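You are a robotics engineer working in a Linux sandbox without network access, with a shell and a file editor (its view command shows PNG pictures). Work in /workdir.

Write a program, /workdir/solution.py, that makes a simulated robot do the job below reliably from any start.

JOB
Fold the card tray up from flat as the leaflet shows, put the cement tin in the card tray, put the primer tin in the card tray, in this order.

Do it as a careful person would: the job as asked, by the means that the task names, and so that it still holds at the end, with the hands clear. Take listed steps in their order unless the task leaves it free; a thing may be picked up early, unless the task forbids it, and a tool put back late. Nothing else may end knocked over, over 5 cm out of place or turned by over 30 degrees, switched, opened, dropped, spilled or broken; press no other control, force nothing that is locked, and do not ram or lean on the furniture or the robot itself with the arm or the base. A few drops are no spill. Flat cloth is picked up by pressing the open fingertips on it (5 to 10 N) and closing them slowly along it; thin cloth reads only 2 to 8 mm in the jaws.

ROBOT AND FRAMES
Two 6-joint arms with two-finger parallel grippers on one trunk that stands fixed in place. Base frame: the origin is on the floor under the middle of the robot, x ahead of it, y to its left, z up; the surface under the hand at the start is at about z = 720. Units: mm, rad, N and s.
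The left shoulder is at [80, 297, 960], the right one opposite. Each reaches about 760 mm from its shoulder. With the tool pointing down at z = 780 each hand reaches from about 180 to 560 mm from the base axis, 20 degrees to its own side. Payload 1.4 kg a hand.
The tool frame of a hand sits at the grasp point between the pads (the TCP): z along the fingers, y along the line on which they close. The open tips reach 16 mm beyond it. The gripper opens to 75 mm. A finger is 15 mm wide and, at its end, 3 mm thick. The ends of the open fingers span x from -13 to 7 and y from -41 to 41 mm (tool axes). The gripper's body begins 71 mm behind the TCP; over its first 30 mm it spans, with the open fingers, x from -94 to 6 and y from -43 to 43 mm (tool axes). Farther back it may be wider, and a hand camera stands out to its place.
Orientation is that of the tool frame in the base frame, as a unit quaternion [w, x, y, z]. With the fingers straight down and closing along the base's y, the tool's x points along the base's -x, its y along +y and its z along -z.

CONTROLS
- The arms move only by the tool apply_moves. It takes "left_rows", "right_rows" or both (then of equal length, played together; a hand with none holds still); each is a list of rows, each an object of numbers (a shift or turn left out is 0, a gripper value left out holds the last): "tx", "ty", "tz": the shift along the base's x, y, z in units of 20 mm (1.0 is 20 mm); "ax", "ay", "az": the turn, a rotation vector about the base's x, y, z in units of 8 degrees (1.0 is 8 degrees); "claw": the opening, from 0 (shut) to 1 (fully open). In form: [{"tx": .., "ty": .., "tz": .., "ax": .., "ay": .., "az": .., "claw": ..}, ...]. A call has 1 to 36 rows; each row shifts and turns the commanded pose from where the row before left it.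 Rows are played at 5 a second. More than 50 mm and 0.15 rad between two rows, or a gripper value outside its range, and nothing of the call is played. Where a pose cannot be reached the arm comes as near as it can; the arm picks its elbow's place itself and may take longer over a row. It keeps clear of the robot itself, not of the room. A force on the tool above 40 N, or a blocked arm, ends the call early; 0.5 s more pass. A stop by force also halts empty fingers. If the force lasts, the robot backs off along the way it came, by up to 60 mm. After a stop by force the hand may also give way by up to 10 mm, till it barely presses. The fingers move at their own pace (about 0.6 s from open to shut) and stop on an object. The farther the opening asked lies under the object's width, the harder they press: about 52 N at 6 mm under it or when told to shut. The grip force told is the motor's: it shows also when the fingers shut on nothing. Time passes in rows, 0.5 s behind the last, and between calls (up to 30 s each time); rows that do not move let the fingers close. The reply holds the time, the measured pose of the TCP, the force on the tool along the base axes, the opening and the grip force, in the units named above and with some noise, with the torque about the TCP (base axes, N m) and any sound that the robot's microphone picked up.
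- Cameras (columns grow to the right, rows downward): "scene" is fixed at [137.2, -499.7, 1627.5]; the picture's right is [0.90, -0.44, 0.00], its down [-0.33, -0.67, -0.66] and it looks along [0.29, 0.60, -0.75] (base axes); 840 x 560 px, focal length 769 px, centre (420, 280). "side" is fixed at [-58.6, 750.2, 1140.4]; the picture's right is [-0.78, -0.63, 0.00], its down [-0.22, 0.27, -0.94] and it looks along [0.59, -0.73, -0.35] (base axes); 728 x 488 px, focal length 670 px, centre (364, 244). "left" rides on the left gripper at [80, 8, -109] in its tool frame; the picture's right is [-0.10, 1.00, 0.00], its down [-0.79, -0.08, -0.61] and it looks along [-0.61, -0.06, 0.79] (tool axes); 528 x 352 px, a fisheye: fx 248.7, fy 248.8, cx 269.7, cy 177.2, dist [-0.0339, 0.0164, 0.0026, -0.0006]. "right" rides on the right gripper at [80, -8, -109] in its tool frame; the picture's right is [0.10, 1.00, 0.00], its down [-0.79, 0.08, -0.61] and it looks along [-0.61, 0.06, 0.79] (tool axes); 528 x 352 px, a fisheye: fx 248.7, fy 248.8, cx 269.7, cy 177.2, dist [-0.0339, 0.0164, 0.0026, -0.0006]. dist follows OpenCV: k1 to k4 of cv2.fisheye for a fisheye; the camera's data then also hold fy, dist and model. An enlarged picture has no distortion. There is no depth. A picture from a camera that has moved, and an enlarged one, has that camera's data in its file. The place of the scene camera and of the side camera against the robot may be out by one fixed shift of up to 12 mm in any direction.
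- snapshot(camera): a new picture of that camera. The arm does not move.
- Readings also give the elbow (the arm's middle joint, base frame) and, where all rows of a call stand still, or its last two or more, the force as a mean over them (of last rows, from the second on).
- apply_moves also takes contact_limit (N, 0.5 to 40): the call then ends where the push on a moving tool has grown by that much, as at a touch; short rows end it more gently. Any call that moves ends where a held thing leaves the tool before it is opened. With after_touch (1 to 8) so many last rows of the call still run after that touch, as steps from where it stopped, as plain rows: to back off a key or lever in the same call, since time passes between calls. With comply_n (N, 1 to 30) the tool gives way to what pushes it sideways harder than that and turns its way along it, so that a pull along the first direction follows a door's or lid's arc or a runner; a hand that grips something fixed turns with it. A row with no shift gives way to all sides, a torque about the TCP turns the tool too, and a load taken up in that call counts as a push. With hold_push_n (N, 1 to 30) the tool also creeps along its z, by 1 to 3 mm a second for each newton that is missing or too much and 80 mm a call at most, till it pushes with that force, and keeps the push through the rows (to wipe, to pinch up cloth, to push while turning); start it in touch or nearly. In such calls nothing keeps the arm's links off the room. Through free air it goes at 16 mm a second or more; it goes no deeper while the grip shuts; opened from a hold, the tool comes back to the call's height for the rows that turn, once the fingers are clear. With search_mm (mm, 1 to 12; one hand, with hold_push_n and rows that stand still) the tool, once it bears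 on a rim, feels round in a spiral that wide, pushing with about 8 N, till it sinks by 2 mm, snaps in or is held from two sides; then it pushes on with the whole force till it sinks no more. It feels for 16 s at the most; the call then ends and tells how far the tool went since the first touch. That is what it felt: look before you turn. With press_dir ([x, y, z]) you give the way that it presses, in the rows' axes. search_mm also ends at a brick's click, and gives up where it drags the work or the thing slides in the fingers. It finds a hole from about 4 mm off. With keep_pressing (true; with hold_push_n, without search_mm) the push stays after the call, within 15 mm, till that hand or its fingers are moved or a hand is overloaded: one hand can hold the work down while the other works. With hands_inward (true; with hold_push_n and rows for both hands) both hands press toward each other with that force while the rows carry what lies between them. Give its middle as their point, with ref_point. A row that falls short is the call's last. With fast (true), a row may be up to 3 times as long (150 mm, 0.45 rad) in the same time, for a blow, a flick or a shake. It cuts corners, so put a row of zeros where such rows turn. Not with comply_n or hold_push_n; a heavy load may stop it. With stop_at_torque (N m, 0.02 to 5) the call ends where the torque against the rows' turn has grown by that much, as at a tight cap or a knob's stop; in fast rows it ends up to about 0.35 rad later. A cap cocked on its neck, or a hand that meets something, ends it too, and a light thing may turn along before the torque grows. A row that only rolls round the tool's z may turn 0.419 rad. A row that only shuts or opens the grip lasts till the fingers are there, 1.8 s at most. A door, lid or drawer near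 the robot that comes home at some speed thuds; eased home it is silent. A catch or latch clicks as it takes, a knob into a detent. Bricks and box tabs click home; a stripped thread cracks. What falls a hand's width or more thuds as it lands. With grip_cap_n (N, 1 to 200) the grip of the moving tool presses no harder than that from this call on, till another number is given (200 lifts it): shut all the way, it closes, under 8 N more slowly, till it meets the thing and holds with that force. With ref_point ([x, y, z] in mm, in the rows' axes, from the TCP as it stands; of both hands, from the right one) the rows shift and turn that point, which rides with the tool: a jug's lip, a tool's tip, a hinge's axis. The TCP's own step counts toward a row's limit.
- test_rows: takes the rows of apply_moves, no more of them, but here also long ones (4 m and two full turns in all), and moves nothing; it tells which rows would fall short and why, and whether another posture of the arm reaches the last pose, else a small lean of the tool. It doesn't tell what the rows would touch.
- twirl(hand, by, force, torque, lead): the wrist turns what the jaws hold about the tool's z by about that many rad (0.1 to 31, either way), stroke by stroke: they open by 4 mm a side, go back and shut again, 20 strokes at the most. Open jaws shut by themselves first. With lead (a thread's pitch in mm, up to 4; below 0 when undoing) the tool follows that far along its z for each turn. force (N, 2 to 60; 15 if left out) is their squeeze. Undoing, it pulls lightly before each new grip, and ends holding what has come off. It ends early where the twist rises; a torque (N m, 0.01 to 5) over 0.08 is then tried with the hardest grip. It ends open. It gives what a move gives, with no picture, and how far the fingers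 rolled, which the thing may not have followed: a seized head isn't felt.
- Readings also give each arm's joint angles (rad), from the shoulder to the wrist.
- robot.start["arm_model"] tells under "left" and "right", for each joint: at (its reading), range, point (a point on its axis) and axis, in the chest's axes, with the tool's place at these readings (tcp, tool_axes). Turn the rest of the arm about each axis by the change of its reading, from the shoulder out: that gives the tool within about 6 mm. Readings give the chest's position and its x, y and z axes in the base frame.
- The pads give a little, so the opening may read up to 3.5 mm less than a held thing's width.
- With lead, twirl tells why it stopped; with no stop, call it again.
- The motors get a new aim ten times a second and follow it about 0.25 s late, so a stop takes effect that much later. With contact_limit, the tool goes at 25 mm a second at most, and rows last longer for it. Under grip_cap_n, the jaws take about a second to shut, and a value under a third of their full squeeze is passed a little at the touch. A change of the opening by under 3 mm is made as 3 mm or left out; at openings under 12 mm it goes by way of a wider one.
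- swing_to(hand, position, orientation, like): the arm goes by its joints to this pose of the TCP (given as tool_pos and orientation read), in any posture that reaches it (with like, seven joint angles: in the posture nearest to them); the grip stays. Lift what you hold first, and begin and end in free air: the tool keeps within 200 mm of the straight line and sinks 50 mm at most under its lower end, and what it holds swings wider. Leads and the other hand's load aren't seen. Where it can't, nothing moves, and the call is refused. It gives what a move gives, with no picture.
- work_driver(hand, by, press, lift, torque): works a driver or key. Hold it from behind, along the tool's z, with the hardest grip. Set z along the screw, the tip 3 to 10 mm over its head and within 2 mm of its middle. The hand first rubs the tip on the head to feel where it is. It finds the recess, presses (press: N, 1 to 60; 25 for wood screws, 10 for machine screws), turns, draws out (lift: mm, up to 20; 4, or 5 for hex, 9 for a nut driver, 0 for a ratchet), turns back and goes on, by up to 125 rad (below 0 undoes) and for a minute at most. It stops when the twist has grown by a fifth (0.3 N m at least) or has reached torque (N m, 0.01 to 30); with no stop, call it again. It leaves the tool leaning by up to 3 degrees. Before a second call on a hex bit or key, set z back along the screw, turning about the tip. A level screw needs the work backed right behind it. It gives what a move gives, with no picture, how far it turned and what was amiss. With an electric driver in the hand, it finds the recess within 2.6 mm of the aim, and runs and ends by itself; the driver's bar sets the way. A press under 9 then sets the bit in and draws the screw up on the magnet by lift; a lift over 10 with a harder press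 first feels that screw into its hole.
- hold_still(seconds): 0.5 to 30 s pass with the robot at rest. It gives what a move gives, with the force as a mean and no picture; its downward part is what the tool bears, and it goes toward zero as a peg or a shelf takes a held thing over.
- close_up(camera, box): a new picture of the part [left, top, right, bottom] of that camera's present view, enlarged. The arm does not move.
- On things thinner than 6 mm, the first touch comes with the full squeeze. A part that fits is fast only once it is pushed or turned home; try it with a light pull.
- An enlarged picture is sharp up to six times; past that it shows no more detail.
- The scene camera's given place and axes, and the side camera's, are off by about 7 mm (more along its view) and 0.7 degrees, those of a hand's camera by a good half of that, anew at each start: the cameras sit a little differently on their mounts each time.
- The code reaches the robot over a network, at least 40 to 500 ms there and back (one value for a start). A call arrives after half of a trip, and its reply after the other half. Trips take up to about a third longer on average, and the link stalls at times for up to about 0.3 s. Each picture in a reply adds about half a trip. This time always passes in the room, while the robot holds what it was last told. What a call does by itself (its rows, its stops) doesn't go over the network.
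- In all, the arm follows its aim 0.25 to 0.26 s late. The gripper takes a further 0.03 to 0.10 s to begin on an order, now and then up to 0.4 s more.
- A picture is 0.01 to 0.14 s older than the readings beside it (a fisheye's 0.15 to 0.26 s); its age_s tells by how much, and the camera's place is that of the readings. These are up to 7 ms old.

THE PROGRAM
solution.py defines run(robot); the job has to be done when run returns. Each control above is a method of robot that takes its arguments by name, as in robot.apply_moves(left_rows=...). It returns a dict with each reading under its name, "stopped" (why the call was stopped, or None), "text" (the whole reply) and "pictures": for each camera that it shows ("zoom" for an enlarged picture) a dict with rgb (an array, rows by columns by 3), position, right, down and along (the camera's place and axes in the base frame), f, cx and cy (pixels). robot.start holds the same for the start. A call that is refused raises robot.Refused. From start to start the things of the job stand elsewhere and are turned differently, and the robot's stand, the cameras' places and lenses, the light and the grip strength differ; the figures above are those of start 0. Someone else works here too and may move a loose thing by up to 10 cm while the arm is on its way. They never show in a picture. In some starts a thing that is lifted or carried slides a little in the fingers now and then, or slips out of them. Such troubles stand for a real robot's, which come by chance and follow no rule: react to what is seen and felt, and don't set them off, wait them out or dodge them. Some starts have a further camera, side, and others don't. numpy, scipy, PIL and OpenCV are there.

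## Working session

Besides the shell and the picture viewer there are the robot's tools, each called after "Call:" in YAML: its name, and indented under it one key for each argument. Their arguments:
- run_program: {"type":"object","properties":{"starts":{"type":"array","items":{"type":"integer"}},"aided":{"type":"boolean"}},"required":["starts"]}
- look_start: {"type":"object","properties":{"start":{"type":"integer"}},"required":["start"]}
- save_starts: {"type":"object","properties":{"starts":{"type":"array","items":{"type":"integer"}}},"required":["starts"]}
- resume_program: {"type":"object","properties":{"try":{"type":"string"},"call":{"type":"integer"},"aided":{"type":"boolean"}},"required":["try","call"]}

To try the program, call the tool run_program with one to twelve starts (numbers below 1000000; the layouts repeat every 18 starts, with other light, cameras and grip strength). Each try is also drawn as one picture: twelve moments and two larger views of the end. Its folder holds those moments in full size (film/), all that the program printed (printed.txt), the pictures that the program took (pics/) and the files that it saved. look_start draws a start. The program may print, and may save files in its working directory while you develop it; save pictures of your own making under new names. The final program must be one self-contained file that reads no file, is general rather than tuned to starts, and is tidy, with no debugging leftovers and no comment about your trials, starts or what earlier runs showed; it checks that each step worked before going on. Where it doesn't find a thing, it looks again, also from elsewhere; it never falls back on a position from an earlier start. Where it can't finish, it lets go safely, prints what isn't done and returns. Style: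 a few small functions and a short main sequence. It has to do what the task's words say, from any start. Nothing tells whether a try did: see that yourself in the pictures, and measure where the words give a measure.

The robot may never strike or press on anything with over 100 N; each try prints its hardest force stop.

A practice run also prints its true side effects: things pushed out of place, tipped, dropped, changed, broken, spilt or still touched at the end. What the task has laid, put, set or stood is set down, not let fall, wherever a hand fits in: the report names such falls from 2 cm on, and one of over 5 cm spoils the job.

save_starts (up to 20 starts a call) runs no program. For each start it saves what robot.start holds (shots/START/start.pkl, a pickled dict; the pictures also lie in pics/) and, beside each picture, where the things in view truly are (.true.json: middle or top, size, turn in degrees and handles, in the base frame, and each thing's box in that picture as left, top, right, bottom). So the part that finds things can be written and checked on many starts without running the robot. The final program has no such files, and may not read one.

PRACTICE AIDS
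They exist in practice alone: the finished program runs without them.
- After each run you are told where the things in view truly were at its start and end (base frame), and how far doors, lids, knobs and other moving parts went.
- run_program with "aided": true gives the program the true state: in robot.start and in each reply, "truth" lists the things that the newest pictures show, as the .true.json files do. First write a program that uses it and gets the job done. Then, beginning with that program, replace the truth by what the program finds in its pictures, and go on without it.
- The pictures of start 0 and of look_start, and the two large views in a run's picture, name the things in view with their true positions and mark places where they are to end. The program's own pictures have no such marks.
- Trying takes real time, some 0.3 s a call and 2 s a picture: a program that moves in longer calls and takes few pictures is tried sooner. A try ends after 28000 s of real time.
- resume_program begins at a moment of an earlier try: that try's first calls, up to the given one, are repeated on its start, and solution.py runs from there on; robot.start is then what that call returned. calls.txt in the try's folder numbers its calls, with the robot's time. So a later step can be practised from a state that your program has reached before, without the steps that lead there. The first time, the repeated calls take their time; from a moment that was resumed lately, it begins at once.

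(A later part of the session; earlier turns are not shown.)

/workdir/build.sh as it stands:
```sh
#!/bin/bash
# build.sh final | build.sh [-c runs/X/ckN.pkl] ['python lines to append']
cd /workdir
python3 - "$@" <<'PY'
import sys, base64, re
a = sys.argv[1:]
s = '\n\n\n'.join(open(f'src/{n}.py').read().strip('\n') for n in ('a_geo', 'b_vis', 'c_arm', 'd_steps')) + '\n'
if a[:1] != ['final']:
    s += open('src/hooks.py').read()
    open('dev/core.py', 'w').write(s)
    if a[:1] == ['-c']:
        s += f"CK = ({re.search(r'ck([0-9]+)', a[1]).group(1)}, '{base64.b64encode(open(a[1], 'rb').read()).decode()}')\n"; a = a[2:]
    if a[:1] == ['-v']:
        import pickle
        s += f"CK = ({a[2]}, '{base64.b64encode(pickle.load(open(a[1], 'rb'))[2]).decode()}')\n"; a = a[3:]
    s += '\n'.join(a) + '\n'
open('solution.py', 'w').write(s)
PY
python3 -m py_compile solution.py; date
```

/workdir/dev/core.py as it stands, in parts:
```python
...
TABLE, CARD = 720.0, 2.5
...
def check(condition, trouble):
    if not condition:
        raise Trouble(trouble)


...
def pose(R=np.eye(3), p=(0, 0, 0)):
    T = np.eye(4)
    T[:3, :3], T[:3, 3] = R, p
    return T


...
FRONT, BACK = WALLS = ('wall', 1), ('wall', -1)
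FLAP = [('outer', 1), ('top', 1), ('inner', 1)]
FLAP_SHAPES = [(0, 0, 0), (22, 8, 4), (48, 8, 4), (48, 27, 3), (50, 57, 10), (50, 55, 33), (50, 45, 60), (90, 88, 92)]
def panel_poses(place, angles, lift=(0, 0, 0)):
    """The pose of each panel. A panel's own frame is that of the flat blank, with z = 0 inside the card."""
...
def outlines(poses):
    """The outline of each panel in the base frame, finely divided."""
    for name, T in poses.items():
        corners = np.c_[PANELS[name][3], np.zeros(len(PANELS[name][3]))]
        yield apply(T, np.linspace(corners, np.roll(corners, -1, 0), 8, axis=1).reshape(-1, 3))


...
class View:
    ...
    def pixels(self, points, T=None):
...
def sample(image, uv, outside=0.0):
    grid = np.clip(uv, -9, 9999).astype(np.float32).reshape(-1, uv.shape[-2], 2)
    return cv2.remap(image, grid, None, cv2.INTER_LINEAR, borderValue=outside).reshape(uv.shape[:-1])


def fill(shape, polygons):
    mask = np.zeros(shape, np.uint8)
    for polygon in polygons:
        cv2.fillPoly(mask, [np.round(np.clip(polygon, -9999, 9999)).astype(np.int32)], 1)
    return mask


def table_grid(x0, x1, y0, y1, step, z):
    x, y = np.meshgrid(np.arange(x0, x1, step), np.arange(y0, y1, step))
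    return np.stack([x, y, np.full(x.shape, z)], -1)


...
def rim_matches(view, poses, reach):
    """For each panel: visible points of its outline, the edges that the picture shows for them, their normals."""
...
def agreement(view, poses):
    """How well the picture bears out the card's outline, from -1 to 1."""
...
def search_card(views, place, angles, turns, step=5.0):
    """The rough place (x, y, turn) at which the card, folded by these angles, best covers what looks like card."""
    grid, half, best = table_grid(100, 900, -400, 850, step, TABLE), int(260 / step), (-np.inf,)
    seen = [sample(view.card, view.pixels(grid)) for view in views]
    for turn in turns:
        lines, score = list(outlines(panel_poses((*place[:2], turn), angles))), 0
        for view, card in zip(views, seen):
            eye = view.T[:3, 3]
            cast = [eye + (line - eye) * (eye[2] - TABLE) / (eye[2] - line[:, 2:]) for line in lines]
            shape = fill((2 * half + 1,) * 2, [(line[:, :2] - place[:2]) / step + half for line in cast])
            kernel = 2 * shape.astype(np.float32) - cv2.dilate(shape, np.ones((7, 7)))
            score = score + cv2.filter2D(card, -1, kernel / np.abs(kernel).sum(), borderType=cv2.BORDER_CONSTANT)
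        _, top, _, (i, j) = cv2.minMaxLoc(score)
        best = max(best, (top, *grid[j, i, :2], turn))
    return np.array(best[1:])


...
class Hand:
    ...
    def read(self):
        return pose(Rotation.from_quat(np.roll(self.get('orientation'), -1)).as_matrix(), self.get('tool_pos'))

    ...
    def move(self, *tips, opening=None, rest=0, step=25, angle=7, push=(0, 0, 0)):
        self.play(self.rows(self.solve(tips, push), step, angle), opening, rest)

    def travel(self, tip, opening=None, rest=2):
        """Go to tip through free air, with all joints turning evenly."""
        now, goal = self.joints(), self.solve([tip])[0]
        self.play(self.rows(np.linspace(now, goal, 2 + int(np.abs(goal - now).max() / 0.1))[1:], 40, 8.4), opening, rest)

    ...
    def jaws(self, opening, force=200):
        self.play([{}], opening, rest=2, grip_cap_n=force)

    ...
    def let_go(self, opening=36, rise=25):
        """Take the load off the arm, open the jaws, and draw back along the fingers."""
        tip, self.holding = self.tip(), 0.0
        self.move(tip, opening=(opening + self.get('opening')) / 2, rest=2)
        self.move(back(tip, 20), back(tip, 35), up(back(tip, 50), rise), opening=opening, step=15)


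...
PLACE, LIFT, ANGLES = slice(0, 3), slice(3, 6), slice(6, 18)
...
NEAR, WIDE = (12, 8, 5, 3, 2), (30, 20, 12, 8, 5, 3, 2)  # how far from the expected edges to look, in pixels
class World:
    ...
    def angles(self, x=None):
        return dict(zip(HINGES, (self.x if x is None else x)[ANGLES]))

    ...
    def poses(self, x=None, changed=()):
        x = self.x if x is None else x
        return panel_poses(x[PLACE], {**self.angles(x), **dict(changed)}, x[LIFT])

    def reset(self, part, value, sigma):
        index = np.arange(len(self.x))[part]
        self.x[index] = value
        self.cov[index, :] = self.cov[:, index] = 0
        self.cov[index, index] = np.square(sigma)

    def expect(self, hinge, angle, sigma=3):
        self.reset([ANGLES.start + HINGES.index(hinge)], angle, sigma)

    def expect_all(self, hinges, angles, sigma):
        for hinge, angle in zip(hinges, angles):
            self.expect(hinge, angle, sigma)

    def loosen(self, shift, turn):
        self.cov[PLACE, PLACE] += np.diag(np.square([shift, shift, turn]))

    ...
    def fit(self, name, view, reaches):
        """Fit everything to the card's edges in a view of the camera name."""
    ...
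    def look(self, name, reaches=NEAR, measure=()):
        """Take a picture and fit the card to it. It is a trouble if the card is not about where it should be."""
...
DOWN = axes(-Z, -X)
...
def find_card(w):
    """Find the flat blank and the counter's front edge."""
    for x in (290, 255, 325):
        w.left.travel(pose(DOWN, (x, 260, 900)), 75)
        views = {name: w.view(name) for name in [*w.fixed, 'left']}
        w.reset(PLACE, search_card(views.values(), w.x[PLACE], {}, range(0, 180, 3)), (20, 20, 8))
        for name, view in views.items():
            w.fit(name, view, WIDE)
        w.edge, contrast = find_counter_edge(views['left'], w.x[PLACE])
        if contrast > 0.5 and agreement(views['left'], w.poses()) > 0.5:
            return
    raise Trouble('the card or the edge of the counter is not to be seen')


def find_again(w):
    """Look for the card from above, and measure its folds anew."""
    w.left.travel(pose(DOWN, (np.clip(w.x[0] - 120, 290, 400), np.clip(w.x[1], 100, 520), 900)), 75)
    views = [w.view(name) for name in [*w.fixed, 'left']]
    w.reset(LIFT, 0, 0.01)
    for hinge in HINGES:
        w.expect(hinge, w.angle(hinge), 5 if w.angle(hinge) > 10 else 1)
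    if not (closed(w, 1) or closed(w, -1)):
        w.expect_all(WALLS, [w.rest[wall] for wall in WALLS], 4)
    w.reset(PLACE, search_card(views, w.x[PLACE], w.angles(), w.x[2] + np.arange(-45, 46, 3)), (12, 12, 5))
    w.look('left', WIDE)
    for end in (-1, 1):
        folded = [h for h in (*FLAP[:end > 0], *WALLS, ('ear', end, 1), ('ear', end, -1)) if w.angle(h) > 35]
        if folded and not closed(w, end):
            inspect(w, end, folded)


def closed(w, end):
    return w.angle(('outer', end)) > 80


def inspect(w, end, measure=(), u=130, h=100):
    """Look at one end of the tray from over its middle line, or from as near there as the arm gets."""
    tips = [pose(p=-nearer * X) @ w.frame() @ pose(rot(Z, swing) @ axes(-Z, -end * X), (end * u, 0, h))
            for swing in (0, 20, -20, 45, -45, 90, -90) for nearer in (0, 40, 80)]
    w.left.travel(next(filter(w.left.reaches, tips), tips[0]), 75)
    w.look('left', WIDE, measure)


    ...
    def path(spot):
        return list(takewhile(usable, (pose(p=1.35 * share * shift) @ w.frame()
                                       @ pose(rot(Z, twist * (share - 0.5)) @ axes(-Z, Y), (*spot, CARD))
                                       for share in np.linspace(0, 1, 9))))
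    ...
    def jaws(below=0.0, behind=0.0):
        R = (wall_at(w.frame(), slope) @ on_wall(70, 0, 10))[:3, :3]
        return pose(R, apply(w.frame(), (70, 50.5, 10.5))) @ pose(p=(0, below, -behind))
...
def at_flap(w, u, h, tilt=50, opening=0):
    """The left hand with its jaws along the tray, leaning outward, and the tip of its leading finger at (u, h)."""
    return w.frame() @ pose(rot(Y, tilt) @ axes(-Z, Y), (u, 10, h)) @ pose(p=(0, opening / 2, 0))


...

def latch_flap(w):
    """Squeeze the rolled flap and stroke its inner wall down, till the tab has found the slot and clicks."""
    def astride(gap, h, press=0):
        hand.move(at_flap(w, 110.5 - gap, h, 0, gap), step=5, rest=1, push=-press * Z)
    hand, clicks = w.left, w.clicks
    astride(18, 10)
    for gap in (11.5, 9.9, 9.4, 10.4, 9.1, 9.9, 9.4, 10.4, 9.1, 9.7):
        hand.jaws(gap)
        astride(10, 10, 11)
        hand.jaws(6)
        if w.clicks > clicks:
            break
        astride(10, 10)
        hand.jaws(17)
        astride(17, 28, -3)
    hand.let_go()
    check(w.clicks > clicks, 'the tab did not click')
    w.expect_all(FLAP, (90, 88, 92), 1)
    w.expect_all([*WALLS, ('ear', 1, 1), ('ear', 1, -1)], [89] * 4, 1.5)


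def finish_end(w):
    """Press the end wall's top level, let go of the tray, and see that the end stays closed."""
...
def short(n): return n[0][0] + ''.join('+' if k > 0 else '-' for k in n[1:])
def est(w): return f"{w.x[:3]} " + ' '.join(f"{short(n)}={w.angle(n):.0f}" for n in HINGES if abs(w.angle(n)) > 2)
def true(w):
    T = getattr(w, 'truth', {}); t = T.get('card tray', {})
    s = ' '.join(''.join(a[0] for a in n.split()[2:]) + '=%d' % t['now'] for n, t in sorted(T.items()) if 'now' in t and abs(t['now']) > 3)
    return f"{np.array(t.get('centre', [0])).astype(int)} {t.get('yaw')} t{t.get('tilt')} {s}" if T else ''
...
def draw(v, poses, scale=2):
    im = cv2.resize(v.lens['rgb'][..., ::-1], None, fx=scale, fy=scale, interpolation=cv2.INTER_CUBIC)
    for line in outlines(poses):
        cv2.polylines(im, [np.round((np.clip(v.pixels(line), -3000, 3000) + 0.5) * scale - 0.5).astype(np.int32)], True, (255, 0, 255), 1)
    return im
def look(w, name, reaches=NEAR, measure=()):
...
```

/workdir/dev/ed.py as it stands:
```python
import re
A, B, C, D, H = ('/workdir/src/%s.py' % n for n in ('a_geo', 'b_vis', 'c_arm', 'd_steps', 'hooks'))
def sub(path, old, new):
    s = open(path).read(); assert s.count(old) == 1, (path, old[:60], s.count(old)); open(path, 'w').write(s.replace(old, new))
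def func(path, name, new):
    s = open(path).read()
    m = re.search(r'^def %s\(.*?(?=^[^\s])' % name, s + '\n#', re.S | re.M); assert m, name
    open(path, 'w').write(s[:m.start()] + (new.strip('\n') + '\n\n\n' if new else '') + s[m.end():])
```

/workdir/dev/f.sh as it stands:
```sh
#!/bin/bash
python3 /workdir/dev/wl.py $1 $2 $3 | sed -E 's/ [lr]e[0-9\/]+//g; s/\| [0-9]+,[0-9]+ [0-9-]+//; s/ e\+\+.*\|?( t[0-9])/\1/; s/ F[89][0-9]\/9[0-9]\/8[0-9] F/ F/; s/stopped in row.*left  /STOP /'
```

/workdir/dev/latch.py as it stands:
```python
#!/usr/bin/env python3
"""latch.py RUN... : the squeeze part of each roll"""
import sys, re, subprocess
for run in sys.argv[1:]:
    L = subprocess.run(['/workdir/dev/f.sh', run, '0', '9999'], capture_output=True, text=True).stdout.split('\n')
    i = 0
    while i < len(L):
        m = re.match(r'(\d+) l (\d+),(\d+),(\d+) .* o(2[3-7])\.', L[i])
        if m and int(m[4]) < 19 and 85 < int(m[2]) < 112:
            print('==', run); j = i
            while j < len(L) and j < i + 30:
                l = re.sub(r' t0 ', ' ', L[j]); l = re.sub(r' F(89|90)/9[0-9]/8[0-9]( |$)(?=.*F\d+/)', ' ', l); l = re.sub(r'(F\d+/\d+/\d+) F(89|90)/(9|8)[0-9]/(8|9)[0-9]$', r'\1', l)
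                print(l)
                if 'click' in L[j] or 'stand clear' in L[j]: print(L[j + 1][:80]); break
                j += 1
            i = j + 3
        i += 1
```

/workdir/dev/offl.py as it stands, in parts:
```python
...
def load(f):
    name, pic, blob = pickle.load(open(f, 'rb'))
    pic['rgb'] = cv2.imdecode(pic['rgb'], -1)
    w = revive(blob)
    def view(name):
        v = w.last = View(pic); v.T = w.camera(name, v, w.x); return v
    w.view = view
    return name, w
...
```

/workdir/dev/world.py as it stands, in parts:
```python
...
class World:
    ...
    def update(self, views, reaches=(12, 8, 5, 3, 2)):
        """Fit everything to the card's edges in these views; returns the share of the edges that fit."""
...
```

```bash
cd /workdir && dev/latch.py 062_start2 063_start26 064_start27
```

```text
== 062_start2
432 l 100,11,12 F-1,-1,4 o24.8g2  w88/89 F90/99/56
434 l 99,10,12 F0,0,2 o24.8g2  w88/89 F90/99/56
436 l 105,8,11 F-1,1,0 o11.7g4 STOP w88/89 F89/70/105
438 l 105,8,5 F-2,0,6 o12.0g5  w88/89 F89/70/106
440 l 106,8,5 F0,0,8 o8.5g29  w88/88 F90/69/111
442 l 106,9,5 F0,0,0 o8.5g29  w88/88 F90/69/111
444 l 104,9,6 F2,0,-2 o16.8g0  w88/88 F89/72/100
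446 l 104,12,28 F-1,1,-2 o16.8g1  t1 w88/88 F88/72/91
448 l 104,11,29 F0,1,-1 o9.0g11  w88/88 F89/69/102
450 l 106,14,2 F-2,-1,1 o9.0g22  w88/88 F90/70/109
452 l 105,14,2 F-1,0,4 o8.5g38  w88/88 F90/70/109
454 l 106,13,5 F1,0,-2 o8.5g38  t1 w88/88 F90/70/109
456 l 106,13,6 F0,0,-1 o16.6g0  w88/88 F89/70/105
458 l 102,12,30 F0,0,-2 o16.6g0  w88/88 F89/70/104
460 l 103,11,31 F0,0,0 o9.9g4  w88/88 F90/69/108
462 l 105,11,2 F0,0,0 o9.4g2 stopped in row 9 (left hand): the held thing left
   NOTE heard: click  w88/88 F89/80/99
464 l 105,11,2 F0,0,0 o8.7g32  t0 w88/88 F90/80/100 F90/91/89
== 063_start26
307 l 97,9,11 F0,-1,3 o25.5g0  w88/90 F90/99/56
309 l 96,9,11 F-1,-2,1 o25.5g0  w88/90 F90/99/56
311 l 103,9,11 F0,0,0 o11.2g1 STOP t1 w88/90 F89/69/108
313 l 105,11,2 F0,-1,4 o11.2g0  t1 w88/90 F89/69/108
315 l 105,11,2 F-1,0,4 o8.6g34  w88/90 F90/70/109
317 l 107,10,5 F0,0,-1 o8.6g34  t1 w88/90 F90/70/110
319 l 106,10,6 F0,0,-1 o16.5g0  w88/89 F89/69/108
321 l 104,11,30 F-1,1,-1 o16.5g0  w88/89 F89/69/108
323 l 104,10,30 F1,0,-2 o9.9g3  w88/89 F89/69/108
325 l 106,9,8 F0,0,8 o10.1g5  w88/89 F89/69/108
327 l 106,9,8 F-1,-1,9 o8.6g33  w88/89 F90/70/110
329 l 106,9,9 F3,0,-2 o8.6g33  w88/89 F90/70/110
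331 l 106,10,9 F0,0,0 o16.5g0  w88/89 F89/69/108
333 l 103,11,30 F0,0,0 o16.5g0  w88/89 F89/69/108
335 l 103,11,30 F0,0,0 o9.9g4  w88/89 F90/69/108
337 l 105,9,2 F-1,-1,0 o9.5g1 stopped in row 9 (left hand): the held thing left
   NOTE heard: click  w88/89 F89/80/99
339 l 105,9,2 F0,0,0 o8.8g31  t0 w88/89 F90/80/99
== 064_start27
268 l 97,7,12 F1,-1,4 o25.2g1  w88/88 F90/99/57
270 l 95,8,12 F0,-1,2 o25.2g1  w88/88 F90/99/57
272 l 101,8,13 F-1,3,1 o10.4g11  w88/88 F89/79/99
274 l 102,8,11 F0,0,0 o11.2g1 stopped in row 1 (left hand): the held thing left
   NOTE heard: click  t1 w88/88 F89/80/98
276 l 102,8,11 F0,0,-1 o8.8g33  t0 w88/88 F89/81/98
```

```bash
cd /workdir && python3 - <<'EOF'
exec(open('dev/ed.py').read())
sub(D, "(11.5, 9.9, 9.4, 10.4, 9.1, 9.9, 9.4, 10.4, 9.1, 9.7)", "(11.5, *(9.4, 9.1, 9.8) * 4)")
EOF
cat dev/offl.py; python3 -c "
import cv2, numpy as np
ims=[cv2.resize(cv2.imread(f'runs/061_start3/v{n}.jpg'),None,fx=0.75,fy=0.75) for n in ('284','287','290')]+[cv2.resize(cv2.imread('runs/061_start26/v069.jpg'),None,fx=0.75,fy=0.75)]
cv2.imwrite('/tmp/m.png', np.vstack([np.hstack(ims[:2]),np.hstack(ims[2:])]))"
```

```text
import sys, glob, pickle
sys.path.insert(0, '/workdir/dev')
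from core import *
import core
def load(f):
    name, pic, blob = pickle.load(open(f, 'rb'))
    pic['rgb'] = cv2.imdecode(pic['rgb'], -1)
    w = revive(blob)
    def view(name):
        v = w.last = View(pic); v.T = w.camera(name, v, w.x); return v
    w.view = view
    return name, w
def true_angles(w):
    T = getattr(w, 'truth', {}); out = {}
    if 'card tray' not in T: return out
    c = np.array(T['card tray']['centre']); R = w.frame()[:3, :3]
    for n, t in T.items():
        if 'now' not in t: continue
        sg = 1 if np.cos(np.radians(T['card tray']['yaw'] - w.x[2])) < 0 else -1
        sg *= SIGN.get(w.layout, 1) if hasattr(w, 'layout') else 1
        e = sg * (1 if 'left' in n else -1); s = sg * (1 if 'front' in n else -1)
        k = ('ear', e, s) if 'ear' in n else ('outer', e) if 'outer' in n else ('top', e) if 'top' in n else ('inner', e) if 'inner' in n else ('wall', s)
        out[k] = t['now']
    return out
SIGN = {}
def look0(w, *a, **k): return core._look(w, *a, **k)
```

View /tmp/m.png

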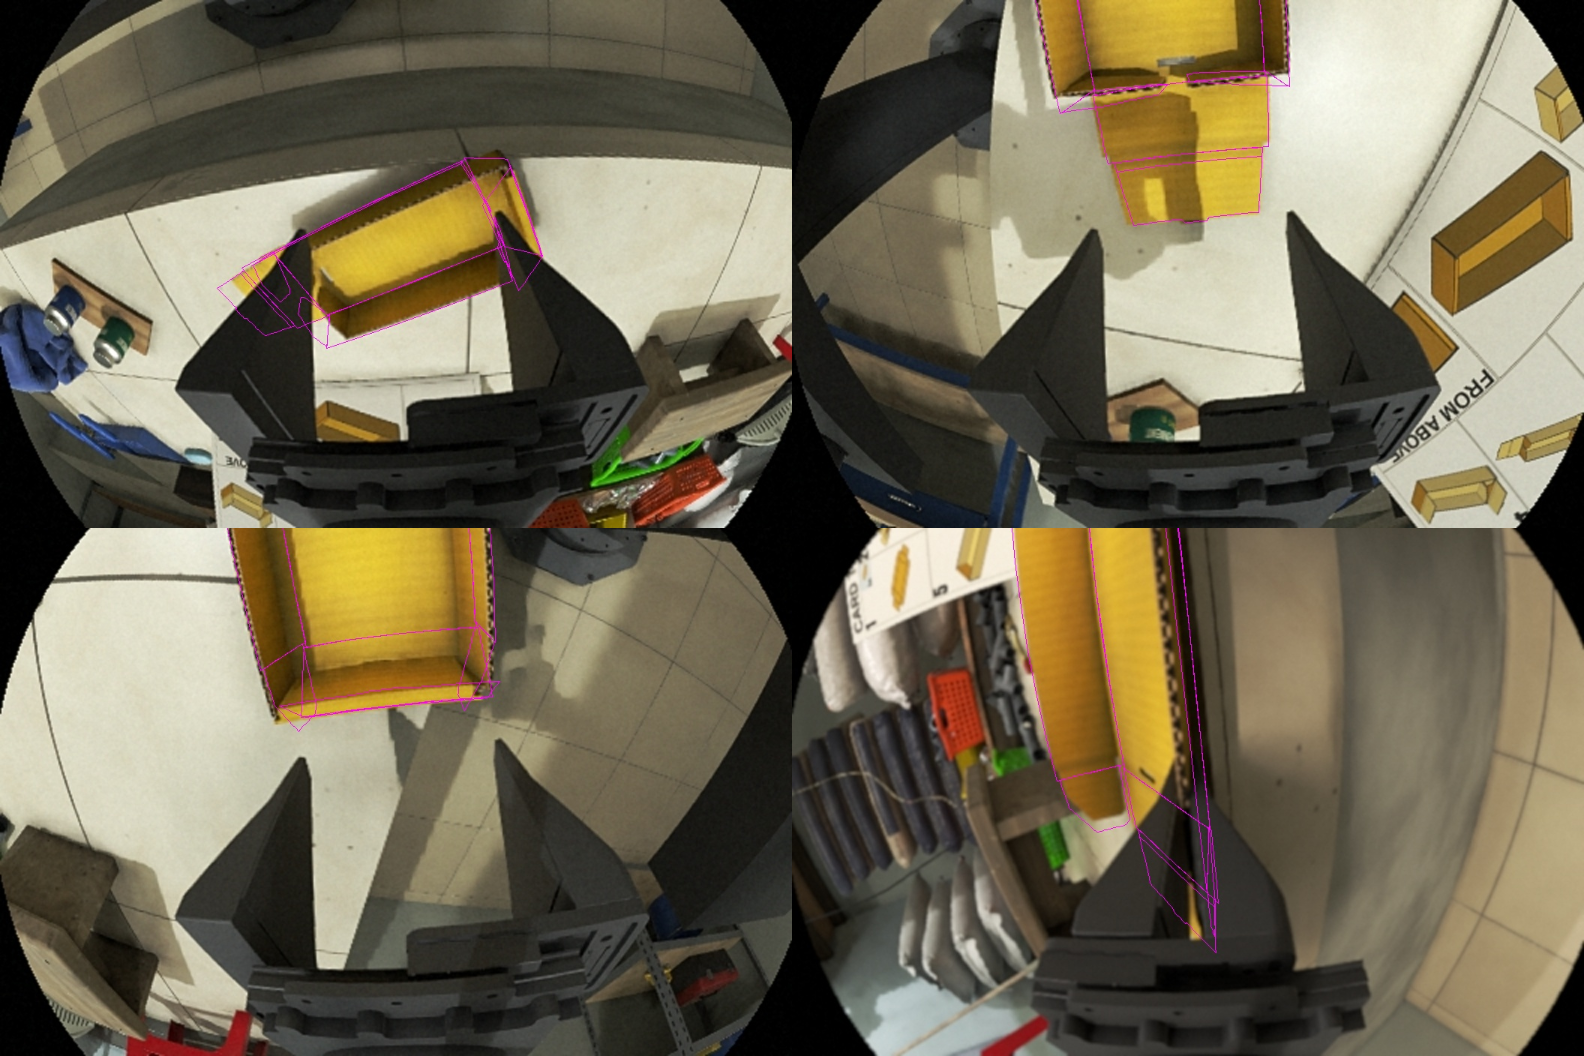

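```bash
cd /workdir && ./build.sh >/dev/null && cat > /tmp/t1.py <<'EOF'
exec(open('/workdir/dev/offl.py').read())
import os; os.chdir('/tmp')
name, w = load('/workdir/runs/061_start26/v069.pkl')
x0, c0 = w.x.copy(), w.cov.copy()
for reaches in ((30,), (30, 20), (30, 20, 12), WIDE, (20, 12, 8, 5, 3, 2), NEAR):
    w.x, w.cov = x0.copy(), c0.copy(); v = w.view(name); w.fit(name, v, reaches)
    print(reaches, est(w), w.x[LIFT], round(agreement(v, w.poses()), 2), [(short(m[0]), len(m[1])) for m in rim_matches(v, w.poses(), 2)])
    if reaches == WIDE: cv2.imwrite('/tmp/a.jpg', draw(v, w.poses()))
print(true(w))
# search with hypotheses
def search2(views, place, angles, turns, step=5.0):
    grid, half, best = table_grid(100, 900, -400, 850, step, TABLE), int(260 / step), (-np.inf,)
    seen = [sample(view.card, view.pixels(grid)) for view in views]
    for turn in turns:
        lines, score = list(outlines(panel_poses((*place[:2], turn), angles))), 0
        for view, card in zip(views, seen):
            eye = view.T[:3, 3]
            cast = [eye + (line - eye) * (eye[2] - TABLE) / (eye[2] - line[:, 2:]) for line in lines]
            shape = fill((2 * half + 1,) * 2, [(line[:, :2] - place[:2]) / step + half for line in cast])
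            kernel = 2 * shape.astype(np.float32) - cv2.dilate(shape, np.ones((7, 7)))
            score = score + cv2.filter2D(card, -1, kernel / np.abs(kernel).sum(), borderType=cv2.BORDER_CONSTANT)
        _, top, _, (i, j) = cv2.minMaxLoc(score)
        best = max(best, (top, *grid[j, i, :2], turn))
    return np.array(best)
for run, last in (('061_start3', 284), ('061_start2', 472)):
    views = []
    for n in range(last - 3, last + 1):
        f = f'/workdir/runs/{run}/v{n:03d}.pkl'
        if os.path.exists(f) and n < last:
            name, w = load(f); views.append(w.view(name)); print(n, name)
    print(true(w), '| prior', est(w))
    for shape in FLAP_SHAPES:
        a = {**w.angles(), **dict(zip(FLAP, shape))}
        if shape[0] > 80: a.update({FRONT: 87, BACK: 87})
        t = time.process_time(); r = search2(views, w.x[PLACE], a, w.x[2] + np.arange(-45, 46, 3)); print(shape, round(r[0], 3), r[1:], round(time.process_time() - t, 1))
EOF
python3 /tmp/t1.py
```

```text
(30,) [346.  477.   87.6] w+=36 w-=76 [ 1.1  2.3 -0. ] 0.76 [('w+', 15), ('w-', 40), ('e+-', 19), ('o+', 13), ('t+', 1), ('i+', 4), ('e--', 0), ('o-', 0), ('t-', 0), ('i-', 0)]
(30, 20) [346.1 476.8  87.3] w+=35 w-=76 [ 1.   2.3 -0.1] 0.76 [('w-', 40), ('e+-', 19), ('o+', 13), ('t+', 1), ('i+', 1), ('e--', 0), ('o-', 0), ('t-', 0), ('i-', 0)]
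(30, 20, 12) [346.  476.1  87.4] w+=36 w-=76 [ 1.1  2.4 -0. ] 0.76 [('w+', 15), ('w-', 40), ('e+-', 19), ('o+', 13), ('t+', 1), ('i+', 3), ('e--', 0), ('o-', 0), ('t-', 0), ('i-', 0)]
(30, 20, 12, 8, 5, 3, 2) [346.1 475.7  87.5] w+=36 w-=77 [ 2.8  4.3 -0. ] 0.49 [('w+', 0), ('w-', 40), ('e++', 0), ('e+-', 19), ('o+', 16), ('t+', 1), ('i+', 3), ('e--', 0), ('o-', 0), ('t-', 0), ('i-', 0)]
(20, 12, 8, 5, 3, 2) [346.2 475.7  87.5] w+=36 w-=77 [ 2.9  4.3 -0. ] 0.48 [('w+', 0), ('w-', 40), ('e++', 0), ('e+-', 19), ('o+', 16), ('t+', 1), ('i+', 3), ('e--', 0), ('o-', 0), ('t-', 0), ('i-', 0)]
(12, 8, 5, 3, 2) [346.1 475.8  87.5] w+=36 w-=77 [ 2.8  4.3 -0. ] 0.49 [('w+', 0), ('w-', 40), ('e++', 0), ('e+-', 19), ('o+', 16), ('t+', 1), ('i+', 3), ('e--', 0), ('o-', 0), ('t-', 0), ('i-', 0)]
[350 474 725] -92.0 t3 bw=74 fw=31
281 scene
282 side
283 left
[422 276 721] 111.0 t0 bw=82 fw=88 lbe=83 lfe=80 rbe=89 rfe=89 riw=100 row=89 rwt=79 | prior [423.6 269.5 110.3] w+=87 w-=89 e++=83 e+-=82 o+=50 t+=55 i+=33 e-+=84 e--=83
(0, 0, 0) 1.16 [420.  265.  113.3] 0.3
(22, 8, 4) 1.135 [420.  265.  113.3] 0.3
(48, 8, 4) 1.147 [420.  265.  113.3] 0.3
(48, 27, 3) 1.196 [420.  265.  113.3] 0.3
(50, 57, 10) 1.244 [420.  265.  113.3] 0.3
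(50, 55, 33) 1.239 [420.  265.  113.3] 0.3
(50, 45, 60) 1.243 [420.  265.  113.3] 0.3
(90, 88, 92) 1.395 [420.  265.  113.3] 0.3
469 scene
470 side
471 left
[386 269 721] -66.0 t0 bw=88 fw=88 lbe=85 lfe=85 liw=63 low=51 lwt=56 rbe=89 rfe=89 riw=88 row=89 rwt=90 | prior [392.2 263.4 112.8] w+=88 w-=89 e++=80 e+-=82 o+=50 t+=55 i+=33 e-+=89 e--=89 o-=89 t-=88 i-=92
(0, 0, 0) 2.033 [390.  265.  115.8] 0.3
(22, 8, 4) 2.052 [390.  265.  115.8] 0.3
(48, 8, 4) 2.087 [390.  265.  115.8] 0.3
(48, 27, 3) 2.126 [390.  265.  115.8] 0.3
(50, 57, 10) 2.228 [390.  265.  115.8] 0.3
(50, 55, 33) 2.297 [390.  265.  115.8] 0.3
(50, 45, 60) 2.358 [390.  265.  115.8] 0.3
(90, 88, 92) 2.22 [390.  270.  115.8] 0.3
```

```bash
cd /workdir && python3 - <<'EOF'
exec(open('dev/ed.py').read())
sub(B, '''    """The rough place (x, y, turn) at which the card, folded by these angles, best covers what looks like card."""''',
 '''    """How well the card, folded by these angles, covers what looks like card, and at which rough place (x, y, turn)."""''')
sub(B, "    return np.array(best[1:])\n", "    return best[0], best[1:]\n")
sub(D, "search_card(views.values(), w.x[PLACE], {}, range(0, 180, 3)), (20", "search_card(views.values(), w.x[PLACE], {}, range(0, 180, 3))[1], (20")
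func(D, 'find_again', '''
def likely_folds(w):
    """The hinge angles that the card may have once the hands have let go of it."""
    for shape in FLAP_SHAPES if 10 < w.angle(FLAP[0]) < 80 else [()]:
        angles = {**w.angles(), **dict(zip(FLAP, shape))}
        yield angles if max(angles['outer', 1], angles['outer', -1]) > 80 else {**angles, **w.rest}


def find_again(w):
    """Look for the card from above, and measure its folds anew."""
    w.left.travel(pose(DOWN, (np.clip(w.x[0] - 120, 290, 400), np.clip(w.x[1], 100, 520), 900)), 75)
    views, turns = [w.view(name) for name in [*w.fixed, 'left']], w.x[2] + np.arange(-45, 46, 3)
    unfinished = [end for end in (-1, 1) if not closed(w, end)]
    _, place, angles = max(((*search_card(views, w.x[PLACE], angles, turns), angles) for angles in likely_folds(w)),
                           key=lambda found: found[0])
    w.reset(PLACE, place, (12, 12, 5))
    w.reset(LIFT, 0, 0.01)
    for hinge, angle in angles.items():
        w.expect(hinge, angle, 5 if angle > 10 else 1)
    w.look('left', WIDE)
    for end in unfinished:
        hinges = [*FLAP[:end > 0], *WALLS, *([] if closed(w, end) else [('ear', end, 1), ('ear', end, -1)])]
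        if any(w.angle(hinge) > 35 for hinge in hinges):
            w.loosen(4, 2)
            inspect(w, end, [hinge for hinge in hinges if w.angle(hinge) > 35])
''')
sub(D, "    w.look('left', WIDE)\n    u, v, _ =", "    w.fit('left', w.view('left'), WIDE)\n    u, v, _ =")
func(D, 'latch_flap', '''
def latch_flap(w):
    """Squeeze the rolled flap and stroke its inner wall down, till the tab has found the slot and clicks."""
    def astride(gap, h, press=0):
        hand.move(at_flap(w, 110.5 - gap, h, 0, gap), step=5, rest=1, push=-press * Z)
    hand, clicks = w.left, w.clicks
    astride(18, 10)
    for gap in (11.5, *(9.4, 9.1, 9.8) * 4):
        with suppress(Trouble):
            hand.jaws(gap)
            astride(10, 10, 11)
            hand.jaws(6)
        astride(10, 10)
        if w.clicks > clicks:
            break
        hand.jaws(17)
        astride(17, 28, -3)
    hand.let_go()
    check(w.clicks > clicks, 'the tab did not click')
    w.expect_all(FLAP, (90, 88, 92), 1)
    w.expect_all([*WALLS, ('ear', 1, 1), ('ear', 1, -1)], [89] * 4, 1.5)
''')
EOF
for s in 2 3 26 27 32 34; do dev/f.sh 061_start$s 0 999 | grep -A1 " o3[01]\.[0-9]g" | grep -B1 " o2[67]\.[0-9]g" | grep -v "^--" | awk '{split($3,a,","); printf "%s%s", a[3], (NR%2?"->":"  ")}'; echo; done
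./build.sh 'WATCH=("close_first_end","close_second_end")'
```

```text
46->34  44->36  37->33  37->35  37->34  37->30  
45->35  
45->36  43->35  
46->37  42->34  
45->34  45->34  
44->36  45->35  
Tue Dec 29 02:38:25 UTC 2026
```

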